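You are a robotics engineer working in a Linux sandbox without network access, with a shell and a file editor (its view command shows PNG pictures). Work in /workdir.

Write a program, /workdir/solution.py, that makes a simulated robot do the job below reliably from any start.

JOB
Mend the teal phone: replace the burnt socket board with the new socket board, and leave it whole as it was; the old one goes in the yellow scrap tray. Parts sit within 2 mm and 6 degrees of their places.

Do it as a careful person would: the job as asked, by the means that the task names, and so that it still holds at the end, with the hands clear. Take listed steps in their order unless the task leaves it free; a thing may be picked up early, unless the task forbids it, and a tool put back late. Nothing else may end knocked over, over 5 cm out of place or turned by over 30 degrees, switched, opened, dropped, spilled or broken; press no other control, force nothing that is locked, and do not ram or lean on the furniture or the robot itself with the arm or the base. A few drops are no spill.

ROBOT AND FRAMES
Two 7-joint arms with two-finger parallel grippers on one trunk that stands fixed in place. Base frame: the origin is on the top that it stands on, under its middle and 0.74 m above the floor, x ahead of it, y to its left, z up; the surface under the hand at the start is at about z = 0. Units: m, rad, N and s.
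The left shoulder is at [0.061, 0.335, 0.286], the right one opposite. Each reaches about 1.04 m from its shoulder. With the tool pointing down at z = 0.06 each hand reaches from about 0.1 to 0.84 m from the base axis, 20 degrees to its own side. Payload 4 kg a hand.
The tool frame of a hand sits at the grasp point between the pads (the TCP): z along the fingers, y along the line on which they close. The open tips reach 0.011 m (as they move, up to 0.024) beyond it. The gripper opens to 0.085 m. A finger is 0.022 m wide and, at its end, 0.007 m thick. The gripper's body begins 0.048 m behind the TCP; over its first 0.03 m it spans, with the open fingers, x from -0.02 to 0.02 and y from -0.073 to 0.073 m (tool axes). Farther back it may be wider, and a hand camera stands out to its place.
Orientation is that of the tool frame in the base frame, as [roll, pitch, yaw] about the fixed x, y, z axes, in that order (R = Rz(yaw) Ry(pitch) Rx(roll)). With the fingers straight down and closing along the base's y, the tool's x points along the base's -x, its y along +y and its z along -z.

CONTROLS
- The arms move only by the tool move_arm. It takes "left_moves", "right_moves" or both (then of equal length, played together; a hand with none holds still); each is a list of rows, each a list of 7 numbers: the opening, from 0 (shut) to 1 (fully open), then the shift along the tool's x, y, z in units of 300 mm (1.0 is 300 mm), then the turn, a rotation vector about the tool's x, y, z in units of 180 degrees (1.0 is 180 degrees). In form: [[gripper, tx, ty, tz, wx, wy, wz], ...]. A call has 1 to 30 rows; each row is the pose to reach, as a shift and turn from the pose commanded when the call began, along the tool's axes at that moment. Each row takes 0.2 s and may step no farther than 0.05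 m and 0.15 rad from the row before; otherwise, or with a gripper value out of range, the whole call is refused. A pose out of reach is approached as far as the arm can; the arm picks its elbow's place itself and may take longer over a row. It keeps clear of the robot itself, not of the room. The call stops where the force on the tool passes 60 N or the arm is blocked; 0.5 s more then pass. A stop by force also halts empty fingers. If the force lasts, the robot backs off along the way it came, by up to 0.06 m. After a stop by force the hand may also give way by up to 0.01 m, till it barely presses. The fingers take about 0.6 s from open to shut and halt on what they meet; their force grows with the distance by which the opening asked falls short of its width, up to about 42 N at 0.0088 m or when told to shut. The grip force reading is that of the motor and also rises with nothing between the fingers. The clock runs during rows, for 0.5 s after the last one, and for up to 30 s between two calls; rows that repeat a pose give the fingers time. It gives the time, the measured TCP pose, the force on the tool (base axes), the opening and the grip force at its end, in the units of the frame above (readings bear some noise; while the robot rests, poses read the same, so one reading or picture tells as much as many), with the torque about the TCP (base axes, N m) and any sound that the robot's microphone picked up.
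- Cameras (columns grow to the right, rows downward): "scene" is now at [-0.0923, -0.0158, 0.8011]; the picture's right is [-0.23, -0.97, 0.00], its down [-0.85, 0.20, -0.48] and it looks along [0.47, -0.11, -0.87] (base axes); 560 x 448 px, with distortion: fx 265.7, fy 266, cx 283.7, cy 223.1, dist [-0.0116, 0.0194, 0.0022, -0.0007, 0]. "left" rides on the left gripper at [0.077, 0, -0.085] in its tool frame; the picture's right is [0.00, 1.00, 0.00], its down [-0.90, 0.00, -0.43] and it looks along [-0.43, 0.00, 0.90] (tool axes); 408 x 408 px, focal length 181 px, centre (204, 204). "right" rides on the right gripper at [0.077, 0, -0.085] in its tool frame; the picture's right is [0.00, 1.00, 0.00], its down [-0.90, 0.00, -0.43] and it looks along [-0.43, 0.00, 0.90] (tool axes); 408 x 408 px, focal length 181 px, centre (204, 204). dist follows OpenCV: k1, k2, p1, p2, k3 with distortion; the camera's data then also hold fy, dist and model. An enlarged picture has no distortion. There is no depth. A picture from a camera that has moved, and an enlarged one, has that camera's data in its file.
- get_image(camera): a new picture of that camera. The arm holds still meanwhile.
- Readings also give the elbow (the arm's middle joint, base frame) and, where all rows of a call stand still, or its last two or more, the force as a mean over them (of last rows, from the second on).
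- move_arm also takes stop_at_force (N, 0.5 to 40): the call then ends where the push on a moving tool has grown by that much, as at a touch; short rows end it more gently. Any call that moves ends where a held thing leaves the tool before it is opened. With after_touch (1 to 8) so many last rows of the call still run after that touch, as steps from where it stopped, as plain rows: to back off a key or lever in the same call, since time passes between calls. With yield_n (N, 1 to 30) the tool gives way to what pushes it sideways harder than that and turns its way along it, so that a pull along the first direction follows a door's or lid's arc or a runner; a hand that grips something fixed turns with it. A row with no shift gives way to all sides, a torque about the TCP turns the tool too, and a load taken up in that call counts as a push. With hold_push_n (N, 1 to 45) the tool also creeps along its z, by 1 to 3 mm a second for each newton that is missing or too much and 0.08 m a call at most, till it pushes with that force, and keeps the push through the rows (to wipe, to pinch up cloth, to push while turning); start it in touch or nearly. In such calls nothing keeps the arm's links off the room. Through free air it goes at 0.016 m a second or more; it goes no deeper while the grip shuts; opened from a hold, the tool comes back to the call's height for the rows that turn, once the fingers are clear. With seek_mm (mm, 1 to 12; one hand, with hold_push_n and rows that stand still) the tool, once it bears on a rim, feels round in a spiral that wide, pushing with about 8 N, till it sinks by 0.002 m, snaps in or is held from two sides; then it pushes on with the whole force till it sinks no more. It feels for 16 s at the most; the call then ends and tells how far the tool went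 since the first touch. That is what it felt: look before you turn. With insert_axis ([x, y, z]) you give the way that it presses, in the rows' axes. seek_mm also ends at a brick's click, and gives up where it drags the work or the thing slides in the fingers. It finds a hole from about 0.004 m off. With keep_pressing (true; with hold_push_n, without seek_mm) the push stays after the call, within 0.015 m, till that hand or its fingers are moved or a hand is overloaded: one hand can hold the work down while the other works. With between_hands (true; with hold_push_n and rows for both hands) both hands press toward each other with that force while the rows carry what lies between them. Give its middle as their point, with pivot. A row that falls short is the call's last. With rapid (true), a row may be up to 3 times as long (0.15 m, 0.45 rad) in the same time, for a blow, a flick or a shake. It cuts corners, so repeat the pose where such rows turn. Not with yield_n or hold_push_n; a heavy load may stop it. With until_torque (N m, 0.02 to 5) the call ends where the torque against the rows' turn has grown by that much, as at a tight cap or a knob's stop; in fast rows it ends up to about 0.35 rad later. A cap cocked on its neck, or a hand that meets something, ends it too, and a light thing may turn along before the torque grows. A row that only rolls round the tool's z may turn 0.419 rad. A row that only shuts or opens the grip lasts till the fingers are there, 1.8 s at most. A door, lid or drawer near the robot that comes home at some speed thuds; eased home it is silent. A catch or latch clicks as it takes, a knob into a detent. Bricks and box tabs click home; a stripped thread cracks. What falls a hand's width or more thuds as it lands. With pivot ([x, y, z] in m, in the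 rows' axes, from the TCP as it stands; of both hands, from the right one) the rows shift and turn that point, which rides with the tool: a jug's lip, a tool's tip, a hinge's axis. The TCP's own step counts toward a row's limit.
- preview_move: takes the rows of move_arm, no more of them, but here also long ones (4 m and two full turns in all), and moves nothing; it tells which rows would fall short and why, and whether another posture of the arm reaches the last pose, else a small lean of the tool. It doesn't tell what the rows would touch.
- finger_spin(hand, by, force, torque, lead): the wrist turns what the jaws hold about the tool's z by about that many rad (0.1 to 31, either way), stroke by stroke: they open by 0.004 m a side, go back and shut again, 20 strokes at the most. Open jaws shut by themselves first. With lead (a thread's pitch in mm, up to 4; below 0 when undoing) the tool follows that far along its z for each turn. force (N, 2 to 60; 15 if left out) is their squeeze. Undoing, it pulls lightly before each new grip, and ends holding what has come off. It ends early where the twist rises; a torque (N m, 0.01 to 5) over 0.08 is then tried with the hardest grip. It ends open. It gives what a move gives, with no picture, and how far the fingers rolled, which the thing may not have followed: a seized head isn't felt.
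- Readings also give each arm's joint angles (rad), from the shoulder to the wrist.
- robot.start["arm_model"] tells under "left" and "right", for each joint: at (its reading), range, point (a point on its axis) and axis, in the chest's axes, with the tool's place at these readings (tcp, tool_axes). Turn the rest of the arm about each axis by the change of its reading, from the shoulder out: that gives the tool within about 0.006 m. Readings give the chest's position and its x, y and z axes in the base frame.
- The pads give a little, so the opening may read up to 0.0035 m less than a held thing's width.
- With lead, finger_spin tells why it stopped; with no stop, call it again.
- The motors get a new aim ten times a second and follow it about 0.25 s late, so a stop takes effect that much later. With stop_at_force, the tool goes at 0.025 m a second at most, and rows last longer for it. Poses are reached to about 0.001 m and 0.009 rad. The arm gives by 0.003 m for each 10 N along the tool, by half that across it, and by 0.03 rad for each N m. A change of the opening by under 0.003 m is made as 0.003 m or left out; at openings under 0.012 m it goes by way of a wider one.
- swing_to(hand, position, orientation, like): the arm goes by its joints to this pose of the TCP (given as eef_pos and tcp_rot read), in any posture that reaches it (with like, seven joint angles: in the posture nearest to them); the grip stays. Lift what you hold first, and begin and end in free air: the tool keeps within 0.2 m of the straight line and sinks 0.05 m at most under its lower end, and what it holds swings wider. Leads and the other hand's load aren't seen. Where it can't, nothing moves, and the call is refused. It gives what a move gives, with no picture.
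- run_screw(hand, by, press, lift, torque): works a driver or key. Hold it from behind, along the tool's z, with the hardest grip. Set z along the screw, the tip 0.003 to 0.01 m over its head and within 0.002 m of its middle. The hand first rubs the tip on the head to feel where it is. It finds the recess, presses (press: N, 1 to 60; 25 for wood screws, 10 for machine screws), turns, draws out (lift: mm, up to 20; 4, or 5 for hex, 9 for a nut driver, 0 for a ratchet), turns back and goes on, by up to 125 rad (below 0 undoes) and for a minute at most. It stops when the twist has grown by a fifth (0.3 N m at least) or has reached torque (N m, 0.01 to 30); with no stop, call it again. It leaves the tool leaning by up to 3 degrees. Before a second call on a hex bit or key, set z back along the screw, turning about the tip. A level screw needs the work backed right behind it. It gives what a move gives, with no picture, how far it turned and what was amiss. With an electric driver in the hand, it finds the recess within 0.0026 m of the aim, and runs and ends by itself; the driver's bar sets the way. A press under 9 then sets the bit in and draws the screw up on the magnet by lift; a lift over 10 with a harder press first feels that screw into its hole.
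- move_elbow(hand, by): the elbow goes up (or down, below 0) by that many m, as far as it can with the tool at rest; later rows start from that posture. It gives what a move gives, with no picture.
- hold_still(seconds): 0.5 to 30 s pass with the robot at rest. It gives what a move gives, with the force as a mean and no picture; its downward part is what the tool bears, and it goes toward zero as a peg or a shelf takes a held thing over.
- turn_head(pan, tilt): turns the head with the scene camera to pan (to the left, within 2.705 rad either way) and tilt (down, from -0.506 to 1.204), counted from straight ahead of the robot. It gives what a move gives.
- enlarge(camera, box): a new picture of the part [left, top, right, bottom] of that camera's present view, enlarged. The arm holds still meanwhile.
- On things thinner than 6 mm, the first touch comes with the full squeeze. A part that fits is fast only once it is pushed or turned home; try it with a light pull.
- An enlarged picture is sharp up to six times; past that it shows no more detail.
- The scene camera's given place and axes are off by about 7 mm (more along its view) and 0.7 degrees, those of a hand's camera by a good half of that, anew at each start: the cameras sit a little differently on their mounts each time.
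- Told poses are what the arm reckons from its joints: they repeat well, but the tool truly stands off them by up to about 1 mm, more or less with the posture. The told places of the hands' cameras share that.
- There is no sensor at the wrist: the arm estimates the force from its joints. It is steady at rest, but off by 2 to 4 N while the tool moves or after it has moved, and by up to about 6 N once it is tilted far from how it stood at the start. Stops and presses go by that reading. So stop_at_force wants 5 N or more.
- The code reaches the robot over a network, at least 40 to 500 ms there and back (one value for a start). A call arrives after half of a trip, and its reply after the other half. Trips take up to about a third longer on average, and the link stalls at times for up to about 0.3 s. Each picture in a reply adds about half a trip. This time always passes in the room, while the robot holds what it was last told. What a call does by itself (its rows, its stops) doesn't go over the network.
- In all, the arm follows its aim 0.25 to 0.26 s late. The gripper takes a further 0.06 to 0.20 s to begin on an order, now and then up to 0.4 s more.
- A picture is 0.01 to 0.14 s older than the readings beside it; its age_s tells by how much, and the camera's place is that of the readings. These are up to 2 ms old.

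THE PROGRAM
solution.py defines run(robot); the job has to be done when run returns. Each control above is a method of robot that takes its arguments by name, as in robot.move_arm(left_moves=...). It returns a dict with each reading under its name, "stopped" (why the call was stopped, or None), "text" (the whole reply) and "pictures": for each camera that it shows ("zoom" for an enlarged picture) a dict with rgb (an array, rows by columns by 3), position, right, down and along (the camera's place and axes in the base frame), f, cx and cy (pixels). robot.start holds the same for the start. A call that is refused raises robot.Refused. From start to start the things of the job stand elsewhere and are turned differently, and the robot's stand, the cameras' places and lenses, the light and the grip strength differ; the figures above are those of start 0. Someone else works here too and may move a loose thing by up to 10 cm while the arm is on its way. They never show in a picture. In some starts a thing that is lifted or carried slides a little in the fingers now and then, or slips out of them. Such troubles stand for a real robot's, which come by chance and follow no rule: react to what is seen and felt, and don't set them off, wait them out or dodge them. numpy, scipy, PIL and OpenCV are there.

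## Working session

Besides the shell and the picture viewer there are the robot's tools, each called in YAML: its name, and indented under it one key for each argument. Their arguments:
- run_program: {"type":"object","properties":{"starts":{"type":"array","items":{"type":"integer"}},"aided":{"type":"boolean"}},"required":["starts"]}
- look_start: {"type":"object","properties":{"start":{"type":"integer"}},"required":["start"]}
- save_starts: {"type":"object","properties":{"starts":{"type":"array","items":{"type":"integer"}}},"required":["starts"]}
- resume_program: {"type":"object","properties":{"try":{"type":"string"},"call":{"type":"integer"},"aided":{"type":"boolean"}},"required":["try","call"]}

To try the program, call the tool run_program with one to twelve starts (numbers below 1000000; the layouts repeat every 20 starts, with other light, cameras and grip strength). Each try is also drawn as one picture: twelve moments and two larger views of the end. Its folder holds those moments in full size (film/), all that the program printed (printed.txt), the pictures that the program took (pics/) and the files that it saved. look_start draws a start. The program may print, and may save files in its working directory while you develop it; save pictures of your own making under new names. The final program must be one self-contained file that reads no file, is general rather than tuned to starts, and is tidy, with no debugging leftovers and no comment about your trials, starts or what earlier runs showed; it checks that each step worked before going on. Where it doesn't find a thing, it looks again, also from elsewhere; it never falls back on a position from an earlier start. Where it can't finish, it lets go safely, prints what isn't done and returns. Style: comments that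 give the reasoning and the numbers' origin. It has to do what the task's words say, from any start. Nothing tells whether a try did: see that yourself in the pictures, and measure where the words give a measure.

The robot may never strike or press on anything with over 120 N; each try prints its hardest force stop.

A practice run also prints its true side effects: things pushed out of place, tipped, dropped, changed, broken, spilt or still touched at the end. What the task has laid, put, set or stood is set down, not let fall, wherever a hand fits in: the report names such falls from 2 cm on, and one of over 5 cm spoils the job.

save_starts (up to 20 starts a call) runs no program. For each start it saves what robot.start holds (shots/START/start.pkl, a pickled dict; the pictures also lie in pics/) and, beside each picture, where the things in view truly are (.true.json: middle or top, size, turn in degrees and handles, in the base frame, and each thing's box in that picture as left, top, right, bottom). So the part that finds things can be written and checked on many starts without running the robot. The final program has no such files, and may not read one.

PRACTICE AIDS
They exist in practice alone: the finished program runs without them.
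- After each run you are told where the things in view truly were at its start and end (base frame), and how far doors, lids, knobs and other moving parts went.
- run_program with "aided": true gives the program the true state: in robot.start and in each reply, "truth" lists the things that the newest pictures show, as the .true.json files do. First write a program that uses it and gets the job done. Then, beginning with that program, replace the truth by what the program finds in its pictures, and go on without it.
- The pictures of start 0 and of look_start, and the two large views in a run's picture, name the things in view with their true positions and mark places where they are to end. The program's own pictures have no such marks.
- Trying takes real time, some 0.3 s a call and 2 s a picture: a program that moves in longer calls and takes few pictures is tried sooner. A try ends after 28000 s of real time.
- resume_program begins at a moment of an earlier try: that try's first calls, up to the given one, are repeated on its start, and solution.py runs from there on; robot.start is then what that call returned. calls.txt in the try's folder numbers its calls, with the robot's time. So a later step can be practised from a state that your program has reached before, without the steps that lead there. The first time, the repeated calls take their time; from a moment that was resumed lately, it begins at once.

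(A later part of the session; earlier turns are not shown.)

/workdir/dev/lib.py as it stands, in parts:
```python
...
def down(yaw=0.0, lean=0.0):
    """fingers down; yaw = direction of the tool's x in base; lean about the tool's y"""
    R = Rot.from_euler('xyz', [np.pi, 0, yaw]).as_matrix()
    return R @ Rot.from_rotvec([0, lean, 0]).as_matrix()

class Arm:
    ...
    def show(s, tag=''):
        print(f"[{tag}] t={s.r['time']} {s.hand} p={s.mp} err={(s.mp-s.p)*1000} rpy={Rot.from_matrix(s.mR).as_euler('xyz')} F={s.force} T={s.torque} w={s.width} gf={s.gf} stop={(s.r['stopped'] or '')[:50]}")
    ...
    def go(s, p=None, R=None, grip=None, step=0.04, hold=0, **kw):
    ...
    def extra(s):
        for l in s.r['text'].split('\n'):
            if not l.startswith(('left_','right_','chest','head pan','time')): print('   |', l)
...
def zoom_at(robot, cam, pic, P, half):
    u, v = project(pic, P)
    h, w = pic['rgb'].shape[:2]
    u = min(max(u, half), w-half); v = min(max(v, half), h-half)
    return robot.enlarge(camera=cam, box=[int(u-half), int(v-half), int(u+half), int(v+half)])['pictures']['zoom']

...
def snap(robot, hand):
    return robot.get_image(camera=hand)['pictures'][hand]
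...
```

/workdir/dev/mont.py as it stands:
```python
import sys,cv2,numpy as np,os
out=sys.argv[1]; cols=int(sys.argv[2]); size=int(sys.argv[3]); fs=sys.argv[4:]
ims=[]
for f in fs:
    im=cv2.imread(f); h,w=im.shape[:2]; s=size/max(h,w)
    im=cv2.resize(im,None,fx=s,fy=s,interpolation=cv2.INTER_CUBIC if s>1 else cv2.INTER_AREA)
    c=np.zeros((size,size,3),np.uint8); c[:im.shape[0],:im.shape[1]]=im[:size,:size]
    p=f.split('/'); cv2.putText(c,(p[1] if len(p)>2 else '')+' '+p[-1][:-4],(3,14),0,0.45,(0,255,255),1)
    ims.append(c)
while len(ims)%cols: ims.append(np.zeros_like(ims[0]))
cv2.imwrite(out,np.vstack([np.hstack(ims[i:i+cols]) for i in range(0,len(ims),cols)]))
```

```bash
cd /workdir; d=$(ls -d runs/* | tail -1); cat $d/printed.txt | cut -c1-220; python3 dev/mont.py pics/m.png 3 560 $(ls $d/pics/*.png | grep -v 000_)
```

```text
[above] t=7.1 right p=[ 0.274  -0.0403  0.0679] err=[ 0.  -0.3 -0.1] rpy=[ 3.141 -0.002 -3.14 ] F=[-0.2  1.4 -1.2] T=[-0.12  0.07 -0.07] w=0.0703 gf=0.2 stop=
[at] t=8.7 right p=[ 0.2742 -0.04    0.048 ] err=[0.2 0.  0. ] rpy=[ 3.141 -0.002 -3.14 ] F=[ 0.5  1.3 -0.6] T=[-0.16  0.08  0.13] w=0.07 gf=0.0 stop=
[grip] t=9.6 right p=[ 0.2742 -0.04    0.048 ] err=[0.2 0.  0. ] rpy=[ 3.141 -0.002 -3.14 ] F=[ 0.4  1.1 -0.5] T=[-0.16  0.08  0.14] w=0.0581 gf=41.8 stop=
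   | right joints allow a turn about the tool's z of: [6.283, -2.094]
[pull] t=10.5 right p=[ 0.2742 -0.04    0.0481] err=[ 0.2  0.  -1.9] rpy=[ 3.141 -0.002 -3.14 ] F=[ 1.1  2.3 -6.6] T=[-0.15  0.07  0.14] w=0.0581 gf=41.5 stop=
   | right joints allow a turn about the tool's z of: [6.283, -2.094]
[pull] t=11.3 right p=[ 0.2742 -0.04    0.0481] err=[ 0.2  0.  -3.9] rpy=[ 3.141 -0.002 -3.14 ] F=[  1.3   2.9 -13.4] T=[-0.14  0.08  0.15] w=0.0581 gf=41.7 stop=
   | right joints allow a turn about the tool's z of: [6.283, -2.094]
[pull] t=12.1 right p=[ 0.2744 -0.0399  0.0545] err=[0.4 0.1 0.5] rpy=[ 3.14    0.     -3.1412] F=[ 0.8  1.5 -2.1] T=[-0.18  0.09 -0.05] w=0.0581 gf=42.0 stop=
   | right joints allow a turn about the tool's z of: [6.283, -2.094]
   | heard: pop
[pull] t=12.8 right p=[ 0.2745 -0.04    0.0561] err=[0.5 0.  0.1] rpy=[ 3.14  0.   -3.14] F=[ 0.9  1.2 -2.4] T=[-0.12  0.1   0.04] w=0.0581 gf=41.7 stop=
   | right joints allow a turn about the tool's z of: [6.283, -2.094]
[pull] t=13.6 right p=[ 0.2744 -0.0399  0.0581] err=[0.4 0.1 0.1] rpy=[ 3.14  -0.002 -3.14 ] F=[ 0.4  0.6 -3.1] T=[-0.14  0.03 -0.08] w=0.0581 gf=42.0 stop=
   | right joints allow a turn about the tool's z of: [6.283, -2.094]
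[pull] t=14.3 right p=[ 0.274  -0.0401  0.06  ] err=[ 0.  -0.1 -0. ] rpy=[ 3.14  -0.002 -3.14 ] F=[ 0.2  0.  -3.4] T=[-0.02  0.02 -0.07] w=0.0581 gf=42.4 stop=
   | right joints allow a turn about the tool's z of: [6.283, -2.094]
[pull] t=15.1 right p=[ 0.2747 -0.0398  0.0623] err=[0.7 0.2 0.3] rpy=[ 3.14    0.     -3.1412] F=[ 0.   0.4 -3.9] T=[ 0.02 -0.02 -0.07] w=0.0581 gf=42.0 stop=
   | right joints allow a turn about the tool's z of: [6.283, -2.094]
[pull] t=15.9 right p=[ 0.2745 -0.0397  0.0641] err=[0.5 0.3 0.1] rpy=[ 3.14  0.   -3.14] F=[-0.4  0.7 -4.1] T=[-0.13 -0.07 -0.12] w=0.0581 gf=41.5 stop=
   | right joints allow a turn about the tool's z of: [6.283, -2.094]
[up] t=16.8 right p=[ 0.2738 -0.0405  0.1242] err=[-0.2 -0.5  0.2] rpy=[ 3.14    0.     -3.1412] F=[ 0.   2.3 -2.5] T=[-0.28  0.01  0.05] w=0.0581 gf=42.2 stop=
   truth {'name': 'new socket board', 'centre': [0.163, 0.103, 0.015], 'size': [0.04, 0.014, 0.003], 'yaw': -63.0, 'tilt': 0, 'foot_top_z': [0.013, 0.016]}
   truth {'name': 'loudspeaker module', 'centre': [0.232, -0.04, 0.03], 'size': [0.046, 0.03, 0.006], 'yaw': -90.0, 'tilt': 0, 'foot_top_z': [0.027, 0.033]}
   truth {'name': 'teal phone back', 'centre': [0.274, -0.041, 0.107], 'size': [0.058, 0.124, 0.008], 'yaw': -90.0, 'tilt': 0, 'foot_top_z': [0.104, 0.111]}
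   truth {'name': 'yellow scrap tray', 'centre': [0.305, -0.197, 0.011], 'size': [0.11, 0.09, 0.022], 'yaw': -84.0, 'tilt': 0, 'foot_top_z': [0.0, 0.022]}
   truth {'name': 'small parts board', 'centre': [0.163, 0.103, 0.007], 'size': [0.08, 0.06, 0.013], 'yaw': -63.0, 'tilt': 0, 'foot_top_z': [0.0, 0.013]}
[down] t=22.4 right p=[0.3001 0.1001 0.0206] err=[0. 0. 0.] rpy=[ 3.141 -0.002 -3.14 ] F=[-0.4  1.  -1.4] T=[-0.19 -0.1   0.09] w=0.0581 gf=42.0 stop=stopped in row 8 (right hand): the force on the to
   | right joints allow a turn about the tool's z of: [5.934, -1.92]
   | stopped in row 8 (right hand): the force on the tool changed by as much as was asked; the commanded pose now lies on the row's line, as far along as the tool got
[open] t=24.1 right p=[0.2999 0.1001 0.0196] err=[-0.2  0.  -1. ] rpy=[ 3.141 -0.002 -3.14 ] F=[ 0.3  1.8 -2.2] T=[-0.25  0.09 -0.04] w=0.07 gf=0.0 stop=
   | right joints allow a turn about the tool's z of: [5.934, -1.92]
   truth {'name': 'new socket board', 'centre': [0.163, 0.103, 0.015], 'size': [0.04, 0.014, 0.003], 'yaw': -63.0, 'tilt': 0, 'foot_top_z': [0.013, 0.016]}
   truth {'name': 'loudspeaker module', 'centre': [0.232, -0.04, 0.03], 'size': [0.046, 0.03, 0.006], 'yaw': -90.0, 'tilt': 0, 'foot_top_z': [0.027, 0.033]}
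   truth {'name': 'teal phone back', 'centre': [0.3, 0.099, 0.004], 'size': [0.058, 0.124, 0.008], 'yaw': -90.0, 'tilt': 0, 'foot_top_z': [0.0, 0.008]}
   truth {'name': 'yellow scrap tray', 'centre': [0.305, -0.197, 0.011], 'size': [0.11, 0.09, 0.022], 'yaw': -84.0, 'tilt': 0, 'foot_top_z': [0.0, 0.022]}
   truth {'name': 'small parts board', 'centre': [0.163, 0.103, 0.007], 'size': [0.08, 0.06, 0.013], 'yaw': -63.0, 'tilt': 0, 'foot_top_z': [0.0, 0.013]}
   truth {'name': 'new socket board', 'centre': [0.163, 0.103, 0.015], 'size': [0.04, 0.014, 0.003], 'yaw': -63.0, 'tilt': 0, 'foot_top_z': [0.013, 0.016]}
   truth {'name': 'loudspeaker module', 'centre': [0.232, -0.04, 0.03], 'size': [0.046, 0.03, 0.006], 'yaw': -90.0, 'tilt': 0, 'foot_top_z': [0.027, 0.033]}
   truth {'name': 'teal phone back', 'centre': [0.3, 0.099, 0.004], 'size': [0.058, 0.124, 0.008], 'yaw': -90.0, 'tilt': 0, 'foot_top_z': [0.0, 0.008]}
   truth {'name': 'burnt socket board', 'centre': [0.223, -0.04, 0.03], 'size': [0.04, 0.014, 0.003], 'yaw': -90.0, 'tilt': 0, 'foot_top_z': [0.029, 0.032]}
   truth {'name': 'small parts board', 'centre': [0.163, 0.103, 0.007], 'size': [0.08, 0.06, 0.013], 'yaw': -63.0, 'tilt': 0, 'foot_top_z': [0.0, 0.013]}
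   truth {'name': 'yellow scrap tray', 'centre': [0.305, -0.197, 0.011], 'size': [0.11, 0.09, 0.022], 'yaw': -84.0, 'tilt': 0, 'foot_top_z': [0.0, 0.022]}
```

View /workdir/pics/m.png

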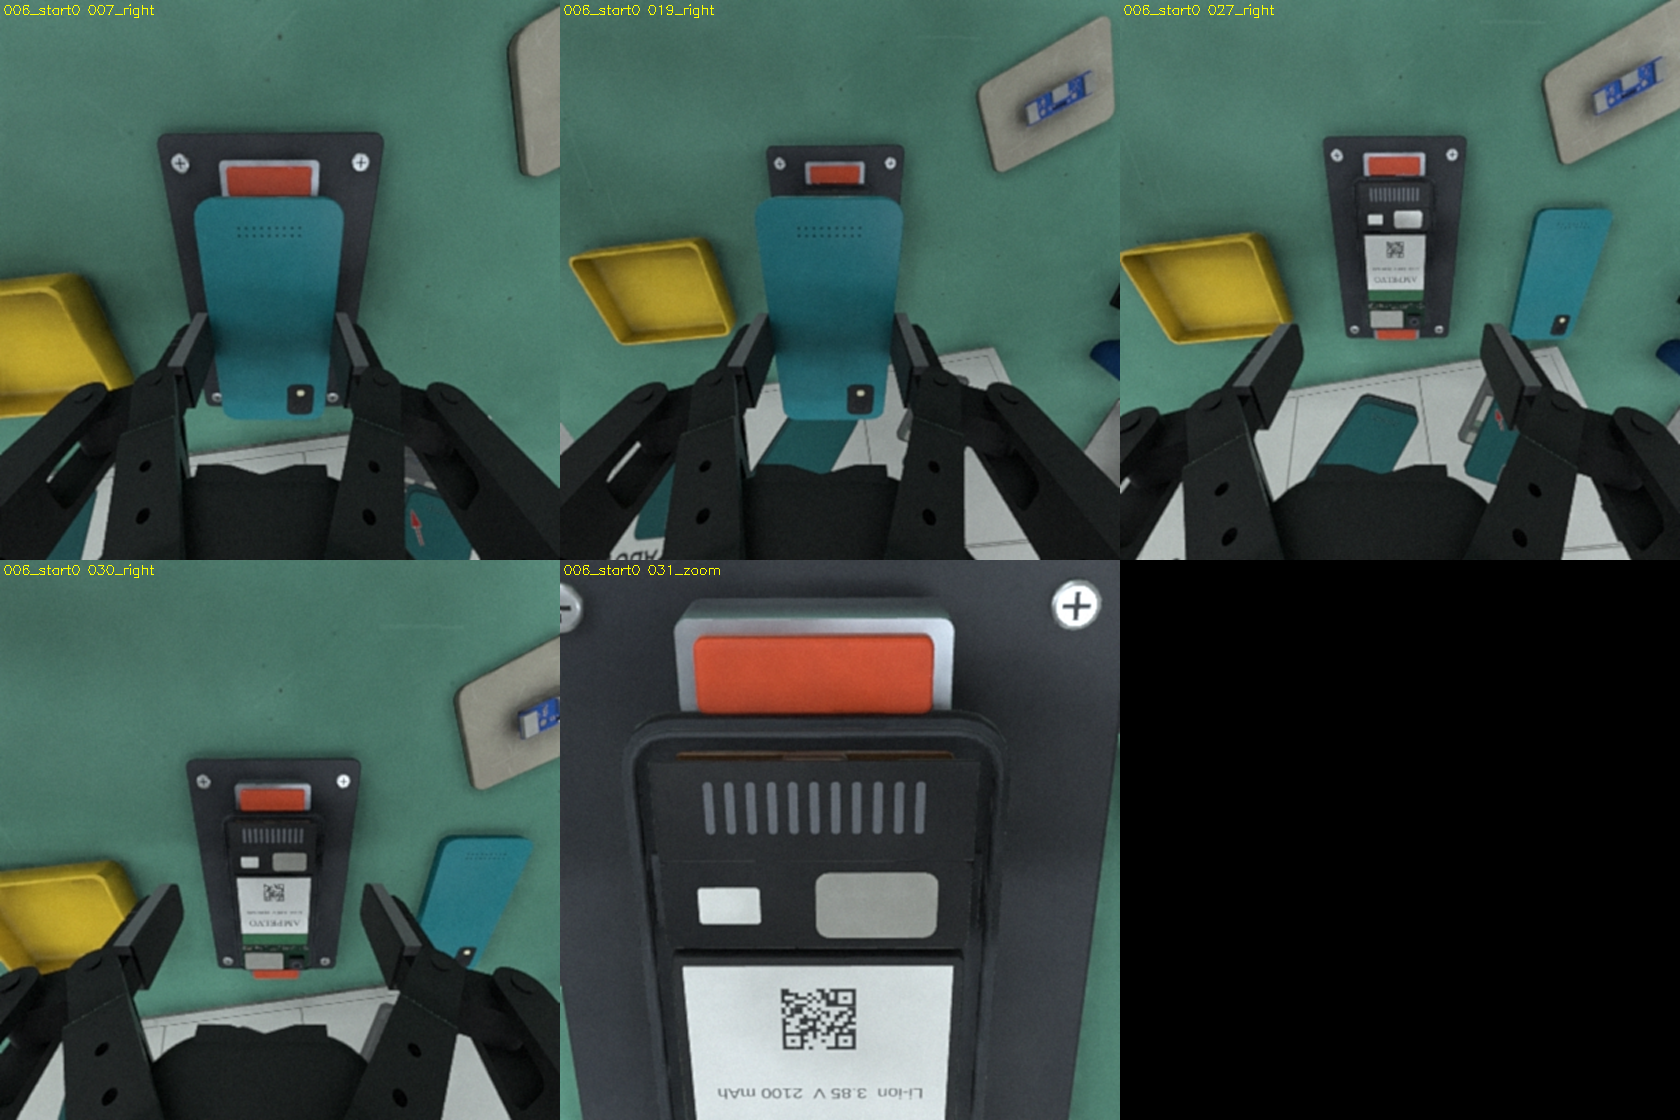

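```bash
cd /workdir; cat >> dev/lib.py <<'EOF'
import builtins
_LOG = open('log.txt', 'w')
def print(*a):
    builtins.print(*a, file=_LOG, flush=True)
def truth(r, keys=('socket','phone','speaker')):
    for t in r.get('truth', []):
        if any(k in t['name'] for k in keys) and 'centre' in t:
            print('   truth', t['name'], t['centre'], t['yaw'], t['tilt'], t['foot_top_z'])
def _extra(s):
    for l in s.r['text'].split('\n'):
        if not l.startswith(('left','right','chest','head pan','time','stopped in row')): print('   |', l)
Arm.extra = _extra
EOF
cat > dev/show.sh <<'EOF'
d=$(ls -d runs/* | tail -1); echo $d; cat $d/log.txt | cut -c1-200; python3 dev/mont.py pics/m.png ${1:-4} ${2:-420} $(ls $d/pics/*.png | grep -v /000_)
EOF
cat > dev/t5.py <<'EOF'
def run(robot):
    L, A = Arm(robot,'left'), Arm(robot,'right')
    A.go([0.25,-0.04,0.15])
    A.go([0.24,-0.04,0.15], down(np.pi/2)); A.show()
    A.go([0.235,-0.01,0.075], down(np.pi/2,-0.6)); A.show()
    pic = snap(robot,'right')
    zoom_at(robot,'right',pic,[0.23,-0.04,0.03],45)
    A.go([0.24,-0.04,0.15], down(np.pi/2)); A.show()
    A.go([0.24,-0.04,0.15], down(np.pi), grip=0.054/0.085); A.show()
    P=np.array([0.238,-0.04,0.052])
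    A.go(P+[0,0,0.01]); A.show('above')
    A.go(P-[0,0,0.008], step=0.002, stop_at_force=6); A.show('touch')
    A.go(A.p+[0,0,0.002]); A.show('at')
    A.go(grip=0.03/0.085); A.show('grip'); A.extra()
    pic = snap(robot,'right')
    zoom_at(robot,'right',pic,[0.23,-0.04,0.03],55)
    for k in range(5):
        A.go(A.p+[0,0,0.002]); A.show('pull'); A.extra()
    A.go(A.p+[0,0,0.06]); A.show('up')
    r = robot.get_image(camera='right'); truth(r); pic=r['pictures']['right']
    zoom_at(robot,'right',pic,A.p-[0.006,0,0.02],55)
    zoom_at(robot,'right',pic,[0.223,-0.04,0.03],40)
EOF
cat dev/lib.py dev/t5.py > solution.py; tail -3 runs/006_start0/calls.txt
```

```text
24 28.0 s move_arm
25 28.1 s get_image
26 28.2 s enlarge
```

resume_program:
  try: "006_start0"
  call: 26
  aided: true

```text
start 0: the program ran to its end; ended at 50 s after 22 calls; force stops 0; side effects: fix speaker is still touched; picture: runs/007_start0/film.png
truly, at the start (base frame, m): new socket board middle [0.163, 0.103, 0.015], turned -63.0 degrees; teal phone back middle [0.274, -0.04, 0.031], turned -90.0 degrees; yellow scrap tray top [0.305, -0.197, 0.004], turned -84.0 degrees; pencil middle [0.599, 0.236, 0.089], turned -9.0 degrees; pen middle [0.613, 0.208, 0.075], turned 49.0 degrees; leaflet middle [0.512, -0.064, 0.133], turned -78.0 degrees; blue metal sleeve middle [0.381, 0.285, 0.043], turned -90.0 degrees; pen middle [0.639, 0.204, 0.075], turned 111.0 degrees; purple round cell middle [0.304, 0.241, 0.037], turned -90.0 degrees; marker pen middle [0.627, 0.247, 0.072], turned 37.0 degrees; pencil middle [0.662, 0.225, 0.089], turned 170.0 degrees; pen middle [0.649, 0.252, 0.075], turned -132.0 degrees; purple round cell middle [0.304, 0.273,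 0.037], turned -90.0 degrees; pot of pens middle [0.63, 0.231, 0.049], turned -70.0 degrees; purple round cell middle [0.304, 0.305, 0.037], turned -90.0 degrees; yellow scrap tray middle [0.305, -0.197, 0.011], turned -84.0 degrees
truly, at the end (base frame, m): new socket board middle [0.163, 0.103, 0.015], turned -63.0 degrees; loudspeaker module middle [0.231, -0.039, 0.099], turned -90.0 degrees; teal phone back middle [0.3, 0.099, 0.004], turned -90.0 degrees; burnt socket board middle [0.223, -0.04, 0.03], turned -90.0 degrees; yellow scrap tray top [0.305, -0.197, 0.004], turned -84.0 degrees; small parts board middle [0.163, 0.103, 0.007], turned -63.0 degrees; yellow scrap tray middle [0.305, -0.197, 0.011], turned -84.0 degrees; leaflet middle [0.512, -0.064, 0.133], turned -78.0 degrees; orange dust cap middle [0.234, 0.22, 0.005], turned -90.0 degrees; orange dust cap middle [0.179, 0.22, 0.005], turned -90.0 degrees; purple round cell middle [0.304, 0.369, 0.037], turned -90.0 degrees; purple round cell middle [0.304, 0.241, 0.037], turned -90.0 degrees; purple round cell middle [0.304, 0.337, 0.037], turned -90.0 degrees; blue metal sleeve middle [0.381, 0.285, 0.043], turned -90.0 degrees; purple round cell middle [0.304, 0.305, 0.037], turned -90.0 degrees; purple round cell middle [0.304, 0.273, 0.037], turned -90.0 degrees
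```

```bash
cd /workdir; bash dev/show.sh
```

```text
runs/007_start0
[] t=32.4 right p=[ 0.2402 -0.0396  0.1503] err=[0.2 0.4 0.3] rpy=[3.136 0.002 1.569] F=[ 0.3  0.2 -0.8] T=[-0.08  0.02 -0.01] w=0.0847 gf=0.2 stop=
[] t=33.9 right p=[ 0.235  -0.0092  0.0753] err=[0.  0.8 0.3] rpy=[3.136 0.606 1.562] F=[-0.9  0.3 -2.4] T=[-0.22 -0.11  0.01] w=0.0847 gf=0.1 stop=
[] t=35.7 right p=[ 0.2406 -0.0392  0.1507] err=[0.6 0.8 0.7] rpy=[3.133 0.002 1.571] F=[-0.5  1.4 -2. ] T=[-0.02 -0.06 -0.05] w=0.0847 gf=0.0 stop=
[] t=38.6 right p=[ 0.2403 -0.0392  0.1502] err=[0.3 0.8 0.2] rpy=[-3.141  0.006 -3.141] F=[ 1.   1.4 -0.9] T=[-0.14  0.09  0.12] w=0.0539 gf=0.2 stop=
[above] t=40.0 right p=[ 0.238  -0.0398  0.062 ] err=[0.  0.2 0. ] rpy=[-3.1412  0.005   3.138 ] F=[-0.3  1.  -1.6] T=[-0.02 -0.09  0.05] w=0.0539 gf=0.1 stop=
[touch] t=42.6 right p=[ 0.2385 -0.0395  0.0475] err=[0. 0. 0.] rpy=[-3.14   0.003  3.138] F=[-1.6  0.9  0.1] T=[-0.19 -0.12  0.1 ] w=0.0539 gf=0.6 stop=stopped in row 9 (right hand): the force on the
[at] t=43.4 right p=[ 0.2387 -0.0394  0.0494] err=[ 0.2  0.1 -0.1] rpy=[-3.1412  0.005   3.138 ] F=[-0.7  0.5 -1.5] T=[-0.04 -0.1   0.03] w=0.0539 gf=0.0 stop=
[grip] t=44.5 right p=[ 0.2386 -0.0401  0.0506] err=[ 0.1 -0.6  1.1] rpy=[-3.14   0.007  3.138] F=[-1.2 -1.3 -1.5] T=[ 0.64 -0.19  0.07] w=0.0458 gf=41.8 stop=
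[pull] t=45.5 right p=[ 0.2386 -0.0402  0.0506] err=[ 0.1 -0.7 -0.9] rpy=[-3.14   0.005  3.138] F=[-0.5 -1.3 -4.4] T=[ 0.92 -0.12  0.13] w=0.0458 gf=41.8 stop=
[pull] t=46.3 right p=[ 0.2386 -0.0402  0.0507] err=[ 0.1 -0.7 -2.8] rpy=[-3.141  0.003  3.138] F=[  0.   -0.3 -11.3] T=[ 0.93 -0.09  0.12] w=0.0458 gf=41.5 stop=
[pull] t=47.0 right p=[ 0.2386 -0.0402  0.0509] err=[ 0.1 -0.7 -4.6] rpy=[3.1412 0.002  3.138 ] F=[  0.8   2.7 -14.6] T=[-0.56  0.1   0.07] w=0.0458 gf=41.4 stop=
   | heard: pop
[pull] t=47.8 right p=[ 0.2386 -0.0401  0.0511] err=[ 0.1 -0.6 -6.4] rpy=[3.1412 0.     3.138 ] F=[  0.9   3.9 -21.1] T=[-0.44  0.03 -0.07] w=0.0458 gf=42.1 stop=
[pull] t=48.6 right p=[ 0.2386 -0.0399  0.051 ] err=[ 0.1 -0.4 -8.5] rpy=[3.14  0.    3.138] F=[  1.3   3.8 -27.1] T=[0.04 0.04 0.03] w=0.0458 gf=41.7 stop=
[up] t=49.6 right p=[ 0.2384 -0.0398  0.1205] err=[-0.1 -0.3  1. ] rpy=[3.14  0.009 3.14 ] F=[ 0.1  0.9 -3.2] T=[-0.15 -0.07  0.01] w=0.0458 gf=41.2 stop=
   truth new socket board [0.163, 0.103, 0.015] -63.0 0 [0.013, 0.016]
   truth loudspeaker module [0.231, -0.039, 0.1] -90.0 0 [0.096, 0.103]
   truth teal phone back [0.3, 0.099, 0.004] -90.0 0 [0.0, 0.008]
   truth burnt socket board [0.223, -0.04, 0.03] -90.0 0 [0.029, 0.032]
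```

View /workdir/pics/m.png

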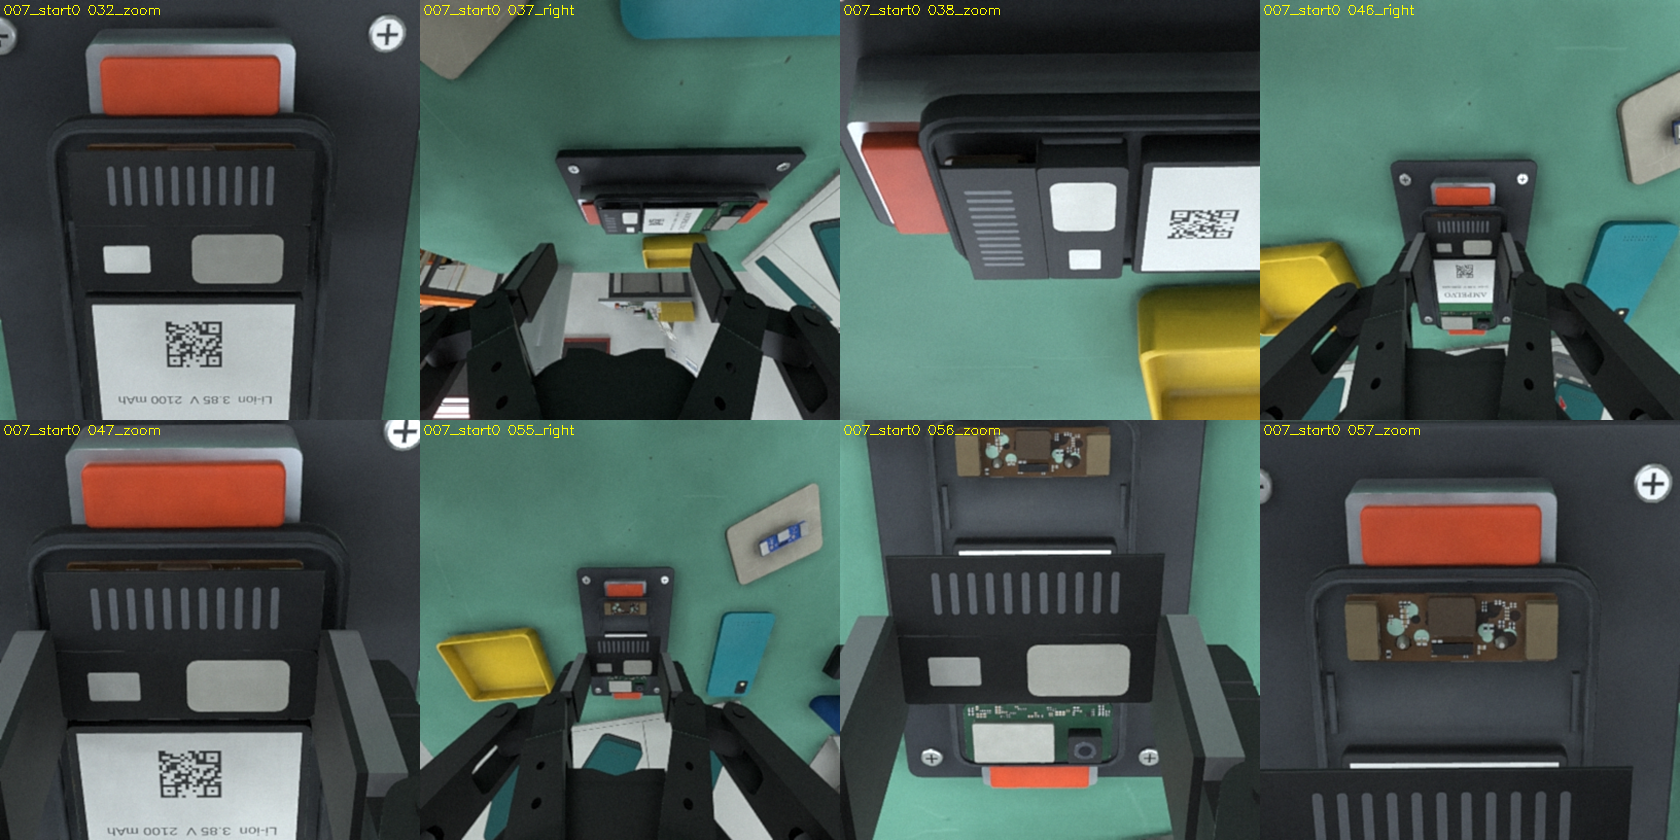

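```bash
cd /workdir; tail -1 runs/007_start0/calls.txt; cat > dev/t6.py <<'EOF'
def run(robot):
    L, A = Arm(robot,'left'), Arm(robot,'right')
    A.grip=0.03/0.085
    Q=np.array([0.22,-0.13,0.024])
    A.go(Q+[0,0,0.08]); A.go(Q+[0,0,0.008])
    A.go(Q-[0,0,0.005], step=0.002, stop_at_force=6); A.show('down'); A.extra()
    A.go(A.p+[0,0,0.0005], grip=0.056/0.085); A.show('open'); A.extra()
    A.go(Q+[0,0,0.08], grip=1)
    r = robot.get_image(camera='right'); truth(r); pic=r['pictures']['right']
    zoom_at(robot,'right',pic,[0.214,-0.13,0.005],40)
    A.go([0.27,-0.04,0.1])
    A.go([0.305,-0.04,0.055])
    r = robot.get_image(camera='right'); truth(r); pic=r['pictures']['right']
    zoom_at(robot,'right',pic,[0.23,-0.04,0.03],60)
    A.go([0.25,-0.04,0.055])
    pic = snap(robot,'right')
    zoom_at(robot,'right',pic,[0.23,-0.04,0.03],52)
    A.go([0.23,-0.04,0.06], down(np.pi,-0.6)); A.show()
    pic = snap(robot,'right')
    zoom_at(robot,'right',pic,[0.225,-0.04,0.03],48)
    A.go([0.25,-0.04,0.15], down(np.pi))
    A.go([0.24,-0.04,0.15], down(np.pi/2)); A.show()
    A.go([0.232,-0.03,0.055], down(np.pi/2,-0.6)); A.show()
    pic = snap(robot,'right')
    zoom_at(robot,'right',pic,[0.23,-0.035,0.03],45)
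    A.go([0.232,-0.01,0.055], down(np.pi/2)); A.show()
    pic = snap(robot,'right')
    zoom_at(robot,'right',pic,[0.23,-0.035,0.03],55)
    A.go([0.24,-0.04,0.15], down(np.pi/2)); A.show()
    A.go([0.24,-0.04,0.15], down(np.pi), grip=0.048/0.085); A.show()
EOF
cat dev/lib.py dev/t6.py > solution.py
```

```text
48 49.8 s enlarge
```

resume_program:
  try: "007_start0"
  call: 48
  aided: true

```text
start 0: the program ran to its end; ended at 75 s after 27 calls; force stops 0; side effects: none; picture: runs/008_start0/film.png
truly, at the start (base frame, m): new socket board middle [0.163, 0.103, 0.015], turned -63.0 degrees; teal phone back middle [0.274, -0.04, 0.031], turned -90.0 degrees; yellow scrap tray top [0.305, -0.197, 0.004], turned -84.0 degrees; pencil middle [0.599, 0.236, 0.089], turned -9.0 degrees; pen middle [0.613, 0.208, 0.075], turned 49.0 degrees; leaflet middle [0.512, -0.064, 0.133], turned -78.0 degrees; blue metal sleeve middle [0.381, 0.285, 0.043], turned -90.0 degrees; pen middle [0.639, 0.204, 0.075], turned 111.0 degrees; purple round cell middle [0.304, 0.241, 0.037], turned -90.0 degrees; marker pen middle [0.627, 0.247, 0.072], turned 37.0 degrees; pencil middle [0.662, 0.225, 0.089], turned 170.0 degrees; pen middle [0.649, 0.252, 0.075], turned -132.0 degrees; purple round cell middle [0.304, 0.273, 0.037], turned -90.0 degrees; pot of pens middle [0.63, 0.231, 0.049], turned -70.0 degrees; purple round cell middle [0.304, 0.305, 0.037], turned -90.0 degrees; yellow scrap tray middle [0.305, -0.197, 0.011], turned -84.0 degrees
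truly, at the end (base frame, m): new socket board middle [0.163, 0.103, 0.015], turned -63.0 degrees; loudspeaker module middle [0.213, -0.13, 0.003], turned -90.0 degrees; teal phone back middle [0.3, 0.099, 0.004], turned -90.0 degrees; burnt socket board middle [0.223, -0.04, 0.03], turned -90.0 degrees; yellow scrap tray top [0.305, -0.197, 0.004], turned -84.0 degrees; small parts board middle [0.163, 0.103, 0.007], turned -63.0 degrees; yellow scrap tray middle [0.305, -0.197, 0.011], turned -84.0 degrees; leaflet middle [0.512, -0.064, 0.133], turned -78.0 degrees; orange dust cap middle [0.234, 0.22, 0.005], turned -90.0 degrees; purple round cell middle [0.304, 0.369, 0.037], turned -90.0 degrees; orange dust cap middle [0.179, 0.22, 0.005], turned -90.0 degrees; purple round cell middle [0.304, 0.337, 0.037], turned -90.0 degrees; purple round cell middle [0.304, 0.241, 0.037], turned -90.0 degrees; blue metal sleeve middle [0.381, 0.285, 0.043], turned -90.0 degrees; purple round cell middle [0.304, 0.305, 0.037], turned -90.0 degrees; purple round cell middle [0.304, 0.273, 0.037], turned -90.0 degrees
```

```bash
cd /workdir; bash dev/show.sh; d=$(ls -d runs/* | tail -1); python3 dev/mont.py pics/m.png 3 560 $(ls $d/pics/*zoom.png | tail -6); tail -1 $d/calls.txt
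```

```text
runs/008_start0
[down] t=54.0 right p=[ 0.2201 -0.1302  0.0236] err=[0. 0. 0.] rpy=[-3.141  0.003  3.14 ] F=[ 1.3  1.2 -1.5] T=[-0.16  0.26  0.06] w=0.0458 gf=42.0 stop=stopped in row 7 (right hand): the force on the
[open] t=55.0 right p=[ 0.2202 -0.1302  0.0235] err=[ 0.1  0.  -0.6] rpy=[-3.141  0.003 -3.141] F=[ 1.2  1.1 -1.4] T=[-0.14  0.26  0.06] w=0.056 gf=0.0 stop=
   truth new socket board [0.163, 0.103, 0.015] -63.0 0 [0.013, 0.016]
   truth loudspeaker module [0.213, -0.13, 0.003] -90.0 0 [0.0, 0.006]
   truth teal phone back [0.3, 0.099, 0.004] -90.0 0 [0.0, 0.008]
   truth burnt socket board [0.223, -0.04, 0.03] -90.0 0 [0.029, 0.032]
   truth new socket board [0.163, 0.103, 0.015] -63.0 0 [0.013, 0.016]
   truth loudspeaker module [0.213, -0.13, 0.003] -90.0 0 [0.0, 0.006]
   truth teal phone back [0.3, 0.099, 0.004] -90.0 0 [0.0, 0.008]
   truth burnt socket board [0.223, -0.04, 0.03] -90.0 0 [0.029, 0.032]
[] t=61.9 right p=[ 0.2304 -0.0401  0.0603] err=[ 0.4 -0.1  0.3] rpy=[-3.14   0.599  3.138] F=[ 2.3 -0.3 -2. ] T=[ 0.04  0.12 -0.05] w=0.0851 gf=0.1 stop=
[] t=67.1 right p=[ 0.2402 -0.0396  0.1496] err=[ 0.2  0.4 -0.4] rpy=[-3.136  0.002  1.565] F=[-0.7  2.3 -1.9] T=[-0.27 -0.22  0.01] w=0.0851 gf=0.0 stop=
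[] t=68.7 right p=[ 0.2322 -0.03    0.0554] err=[0.2 0.  0.4] rpy=[-3.14   0.602  1.572] F=[-0.5  2.4 -3. ] T=[-0.51 -0.14 -0.03] w=0.0851 gf=0.1 stop=
[] t=70.6 right p=[ 0.2324 -0.0102  0.0551] err=[ 0.4 -0.2  0.1] rpy=[3.1412 0.002  1.569 ] F=[-0.2 -0.1 -2.6] T=[ 0.07 -0.13  0.03] w=0.0851 gf=0.1 stop=
[] t=72.0 right p=[ 0.2394 -0.0404  0.1503] err=[-0.6 -0.4  0.3] rpy=[ 3.14  -0.002  1.567] F=[ 0.7  1.5 -1.9] T=[-0.19  0.26 -0.03] w=0.0851 gf=0.1 stop=
[] t=75.0 right p=[ 0.2402 -0.0397  0.1498] err=[ 0.2  0.3 -0.2] rpy=[3.1412 0.002  3.14  ] F=[ 0.5  2.  -2.7] T=[-0.24 -0.03  0.03] w=0.0479 gf=0.1 stop=
75 75.0 s move_arm
```

View /workdir/pics/m.png

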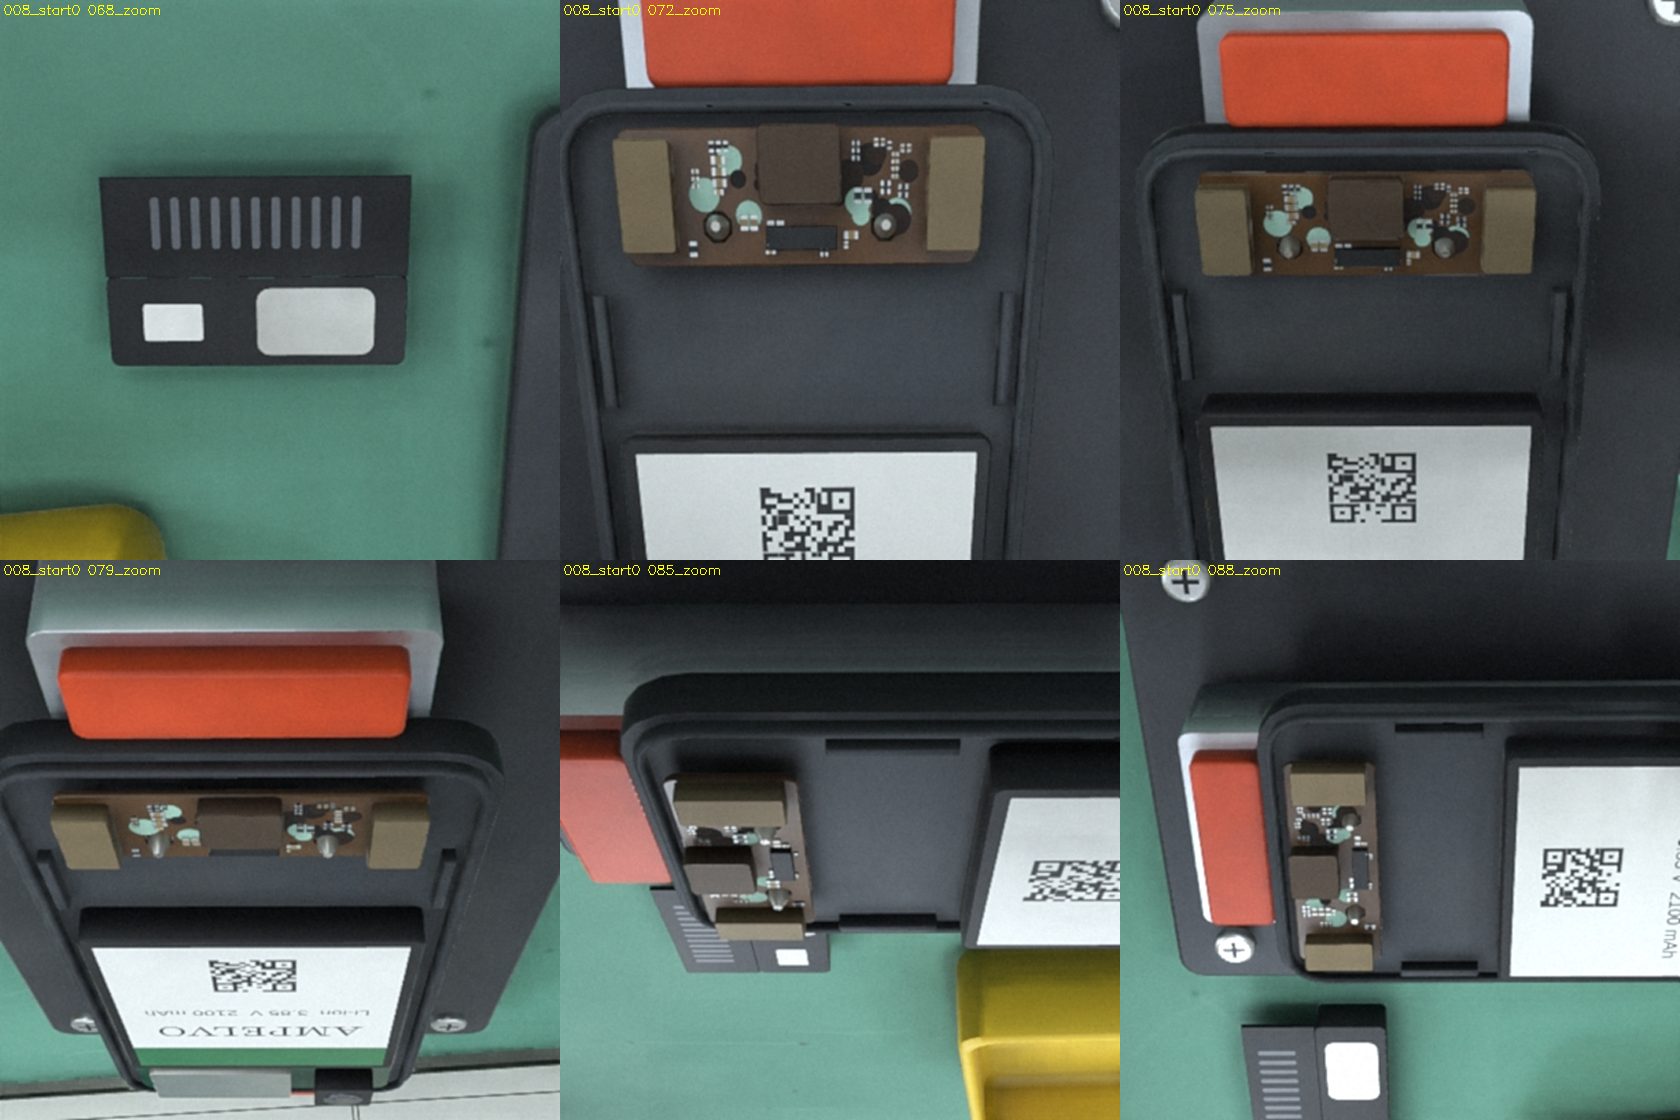

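```bash
cd /workdir; cat > dev/t7.py <<'EOF'
def run(robot):
    L, A = Arm(robot,'left'), Arm(robot,'right')
    A.grip=0.048/0.085
    P=np.array([0.223,-0.04,0.0507])
    A.go(P+[0,0,0.01]); A.show('above')
    A.go(P, step=0.002, stop_at_force=6); A.show('at')
    A.go(grip=0.028/0.085); A.show('grip'); A.extra()
    pic = snap(robot,'right')
    zoom_at(robot,'right',pic,[0.223,-0.04,0.03],45)
    for k in range(6):
        A.go(A.p+[0,0,0.002]); A.show('pull'); A.extra()
    A.go(A.p+[0.05,0,0.02]); A.show('up')
    r = robot.get_image(camera='right'); truth(r); pic=r['pictures']['right']
    zoom_at(robot,'right',pic,A.p-[0.0,0,0.02],45)
    zoom_at(robot,'right',pic,[0.223,-0.04,0.03],45)
    A.go(P+[0,0,0.01]); A.show('above')
    pic = snap(robot,'right')
    zoom_at(robot,'right',pic,[0.223,-0.04,0.03],45)
    for k in range(8):
        A.go(A.p-[0,0,0.002]); A.show('push'); A.extra()
    r = robot.get_image(camera='right'); truth(r); pic=r['pictures']['right']
    zoom_at(robot,'right',pic,[0.223,-0.04,0.03],45)
EOF
cat dev/lib.py dev/t7.py > solution.py
```

```text
(no output)
```

resume_program:
  try: "008_start0"
  call: 75
  aided: true

```text
start 0: the program ran to its end; ended at 94 s after 28 calls; force stops 0; side effects: fix burnt is still touched; picture: runs/009_start0/film.png
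truly, at the start (base frame, m): new socket board middle [0.163, 0.103, 0.015], turned -63.0 degrees; teal phone back middle [0.274, -0.04, 0.031], turned -90.0 degrees; yellow scrap tray top [0.305, -0.197, 0.004], turned -84.0 degrees; pencil middle [0.599, 0.236, 0.089], turned -9.0 degrees; pen middle [0.613, 0.208, 0.075], turned 49.0 degrees; leaflet middle [0.512, -0.064, 0.133], turned -78.0 degrees; blue metal sleeve middle [0.381, 0.285, 0.043], turned -90.0 degrees; pen middle [0.639, 0.204, 0.075], turned 111.0 degrees; purple round cell middle [0.304, 0.241, 0.037], turned -90.0 degrees; marker pen middle [0.627, 0.247, 0.072], turned 37.0 degrees; pencil middle [0.662, 0.225, 0.089], turned 170.0 degrees; pen middle [0.649, 0.252, 0.075], turned -132.0 degrees; purple round cell middle [0.304, 0.273, 0.037], turned -90.0 degrees; pot of pens middle [0.63, 0.231, 0.049], turned -70.0 degrees; purple round cell middle [0.304, 0.305, 0.037], turned -90.0 degrees; yellow scrap tray middle [0.305, -0.197, 0.011], turned -84.0 degrees
truly, at the end (base frame, m): new socket board middle [0.163, 0.103, 0.015], turned -63.0 degrees; loudspeaker module middle [0.213, -0.13, 0.003], turned -90.0 degrees; teal phone back middle [0.3, 0.099, 0.004], turned -90.0 degrees; burnt socket board middle [0.223, -0.04, 0.03], turned -90.0 degrees; yellow scrap tray top [0.305, -0.197, 0.004], turned -84.0 degrees; small parts board middle [0.163, 0.103, 0.007], turned -63.0 degrees; yellow scrap tray middle [0.305, -0.197, 0.011], turned -84.0 degrees; orange dust cap middle [0.234, 0.22, 0.005], turned -90.0 degrees; orange dust cap middle [0.179, 0.22, 0.005], turned -90.0 degrees; leaflet middle [0.512, -0.064, 0.133], turned -78.0 degrees; purple round cell middle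 [0.304, 0.241, 0.037], turned -90.0 degrees; purple round cell middle [0.304, 0.369, 0.037], turned -90.0 degrees; purple round cell middle [0.304, 0.337, 0.037], turned -90.0 degrees; blue metal sleeve middle [0.381, 0.285, 0.043], turned -90.0 degrees; purple round cell middle [0.304, 0.305, 0.037], turned -90.0 degrees; purple round cell middle [0.304, 0.273, 0.037], turned -90.0 degrees
```

```bash
cd /workdir; bash dev/show.sh; d=$(ls -d runs/* | tail -1); python3 dev/mont.py pics/m.png 3 500 $(ls $d/pics/*zoom.png | tail -5); tail -1 $d/calls.txt
```

```text
runs/009_start0
[above] t=76.9 right p=[ 0.2235 -0.04    0.0612] err=[0.5 0.  0.5] rpy=[-3.1412  0.002  -3.141 ] F=[-0.8  2.7 -1. ] T=[-0.32 -0.15 -0.04] w=0.0479 gf=0.1 stop=
[at] t=78.5 right p=[ 0.2231 -0.0402  0.0516] err=[ 0.1 -0.2  0.9] rpy=[-3.1412  0.     -3.141 ] F=[-0.7  3.2 -1.9] T=[-0.42 -0.03  0.15] w=0.0479 gf=0.0 stop=
[grip] t=80.4 right p=[ 0.2231 -0.0402  0.0519] err=[ 0.1 -0.2  1.2] rpy=[-3.1412  0.     -3.141 ] F=[-1.1  2.2  1.9] T=[-0.43 -0.01  0.1 ] w=0.0399 gf=42.0 stop=
[pull] t=81.4 right p=[ 0.2231 -0.0405  0.0527] err=[ 0.1 -0.5 -0. ] rpy=[-3.1412  0.     -3.141 ] F=[-1.4  3.1 -2.4] T=[-0.39  0.01  0.04] w=0.0399 gf=41.8 stop=
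[pull] t=82.2 right p=[ 0.2233 -0.0406  0.0553] err=[ 0.3 -0.6  0.6] rpy=[-3.1412  0.002  -3.141 ] F=[-1.9  2.6 -3. ] T=[-0.34 -0.23 -0.07] w=0.0399 gf=41.6 stop=
[pull] t=82.9 right p=[ 0.2222 -0.0404  0.0568] err=[-0.8 -0.4  0.1] rpy=[-3.1412  0.     -3.141 ] F=[-1.6  2.5 -3.5] T=[-0.26 -0.26  0.02] w=0.0399 gf=41.7 stop=
[pull] t=83.7 right p=[ 0.2221 -0.0403  0.059 ] err=[-0.9 -0.3  0.3] rpy=[-3.1412  0.     -3.141 ] F=[-0.6  1.6 -3.9] T=[-0.17 -0.04 -0.13] w=0.0399 gf=42.0 stop=
[pull] t=84.5 right p=[ 0.2225 -0.0402  0.0608] err=[-0.5 -0.2  0.1] rpy=[-3.1412  0.002  -3.141 ] F=[-0.2  1.1 -3.6] T=[-0.18 -0.13 -0.09] w=0.0399 gf=41.7 stop=
[pull] t=85.2 right p=[ 0.2225 -0.04    0.0629] err=[-0.5  0.   0.2] rpy=[-3.1412  0.002  -3.141 ] F=[ 0.   1.5 -3.8] T=[-0.18 -0.05 -0.11] w=0.0399 gf=42.0 stop=
[up] t=86.2 right p=[ 0.2723 -0.0405  0.0831] err=[-0.7 -0.5  0.4] rpy=[ 3.1412 -0.002   3.1412] F=[-1.3 -0.1 -2. ] T=[-0.09 -0.26 -0.07] w=0.0399 gf=41.6 stop=
   truth new socket board [0.163, 0.103, 0.015] -63.0 0 [0.013, 0.016]
   truth loudspeaker module [0.213, -0.13, 0.003] -90.0 0 [0.0, 0.006]
   truth teal phone back [0.3, 0.099, 0.004] -90.0 0 [0.0, 0.008]
   truth burnt socket board [0.273, -0.041, 0.062] -90.0 0 [0.06, 0.063]
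[above] t=87.5 right p=[ 0.222  -0.0409  0.0608] err=[-1.  -0.9  0.1] rpy=[-3.141   0.004   3.1412] F=[ 2.5  1.2 -3. ] T=[-0.09  0.36  0.03] w=0.0399 gf=42.0 stop=
[push] t=88.5 right p=[ 0.2224 -0.04    0.0587] err=[-0.6  0.   0. ] rpy=[-3.1412  0.     -3.141 ] F=[ 1.7  0.8 -2.7] T=[-0.08  0.23  0.09] w=0.0399 gf=41.3 stop=
[push] t=89.3 right p=[ 0.2224 -0.0409  0.0571] err=[-0.6 -0.9  0.4] rpy=[-3.1412  0.     -3.141 ] F=[ 1.5  1.  -2.2] T=[-0.09  0.29  0.04] w=0.0399 gf=41.9 stop=
[push] t=90.0 right p=[ 0.2227 -0.04    0.0543] err=[-0.3  0.  -0.4] rpy=[-3.1412  0.     -3.141 ] F=[ 0.5  1.4 -2.1] T=[-0.24  0.1   0.07] w=0.0399 gf=41.8 stop=
[push] t=90.8 right p=[ 0.2229 -0.0402  0.0526] err=[-0.1 -0.2 -0.1] rpy=[-3.1412  0.002  -3.141 ] F=[ 0.4  2.1 -1.7] T=[-0.18 -0.05  0.08] w=0.0399 gf=41.5 stop=
[push] t=91.6 right p=[ 0.2229 -0.0404  0.052 ] err=[-0.1 -0.4  1.3] rpy=[-3.1412  0.     -3.141 ] F=[-0.2  1.5  1.3] T=[-0.23  0.02  0.12] w=0.0399 gf=41.9 stop=
[push] t=92.3 right p=[ 0.2229 -0.0403  0.052 ] err=[-0.1 -0.3  3.3] rpy=[-3.1412  0.     -3.141 ] F=[-0.2 -0.3  9.2] T=[-0.18  0.06  0.12] w=0.0399 gf=42.2 stop=
[push] t=93.1 right p=[ 0.223  -0.0403  0.052 ] err=[ 0.  -0.3  5.3] rpy=[-3.1412  0.     -3.141 ] F=[-1.3  0.7 12.4] T=[-0.42  0.12  0.15] w=0.0399 gf=42.3 stop=
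[push] t=93.8 right p=[ 0.2231 -0.0401  0.052 ] err=[ 0.1 -0.1  7.3] rpy=[-3.1412  0.     -3.14  ] F=[ 0.3 -2.  18. ] T=[-0.03  0.08  0.12] w=0.0399 gf=41.7 stop=
   truth new socket board [0.163, 0.103, 0.015] -63.0 0 [0.013, 0.016]
   truth loudspeaker module [0.213, -0.13, 0.003] -90.0 0 [0.0, 0.006]
   truth teal phone back [0.3, 0.099, 0.004] -90.0 0 [0.0, 0.008]
   truth burnt socket board [0.223, -0.04, 0.03] -90.0 0 [0.029, 0.032]
103 94.0 s enlarge
```

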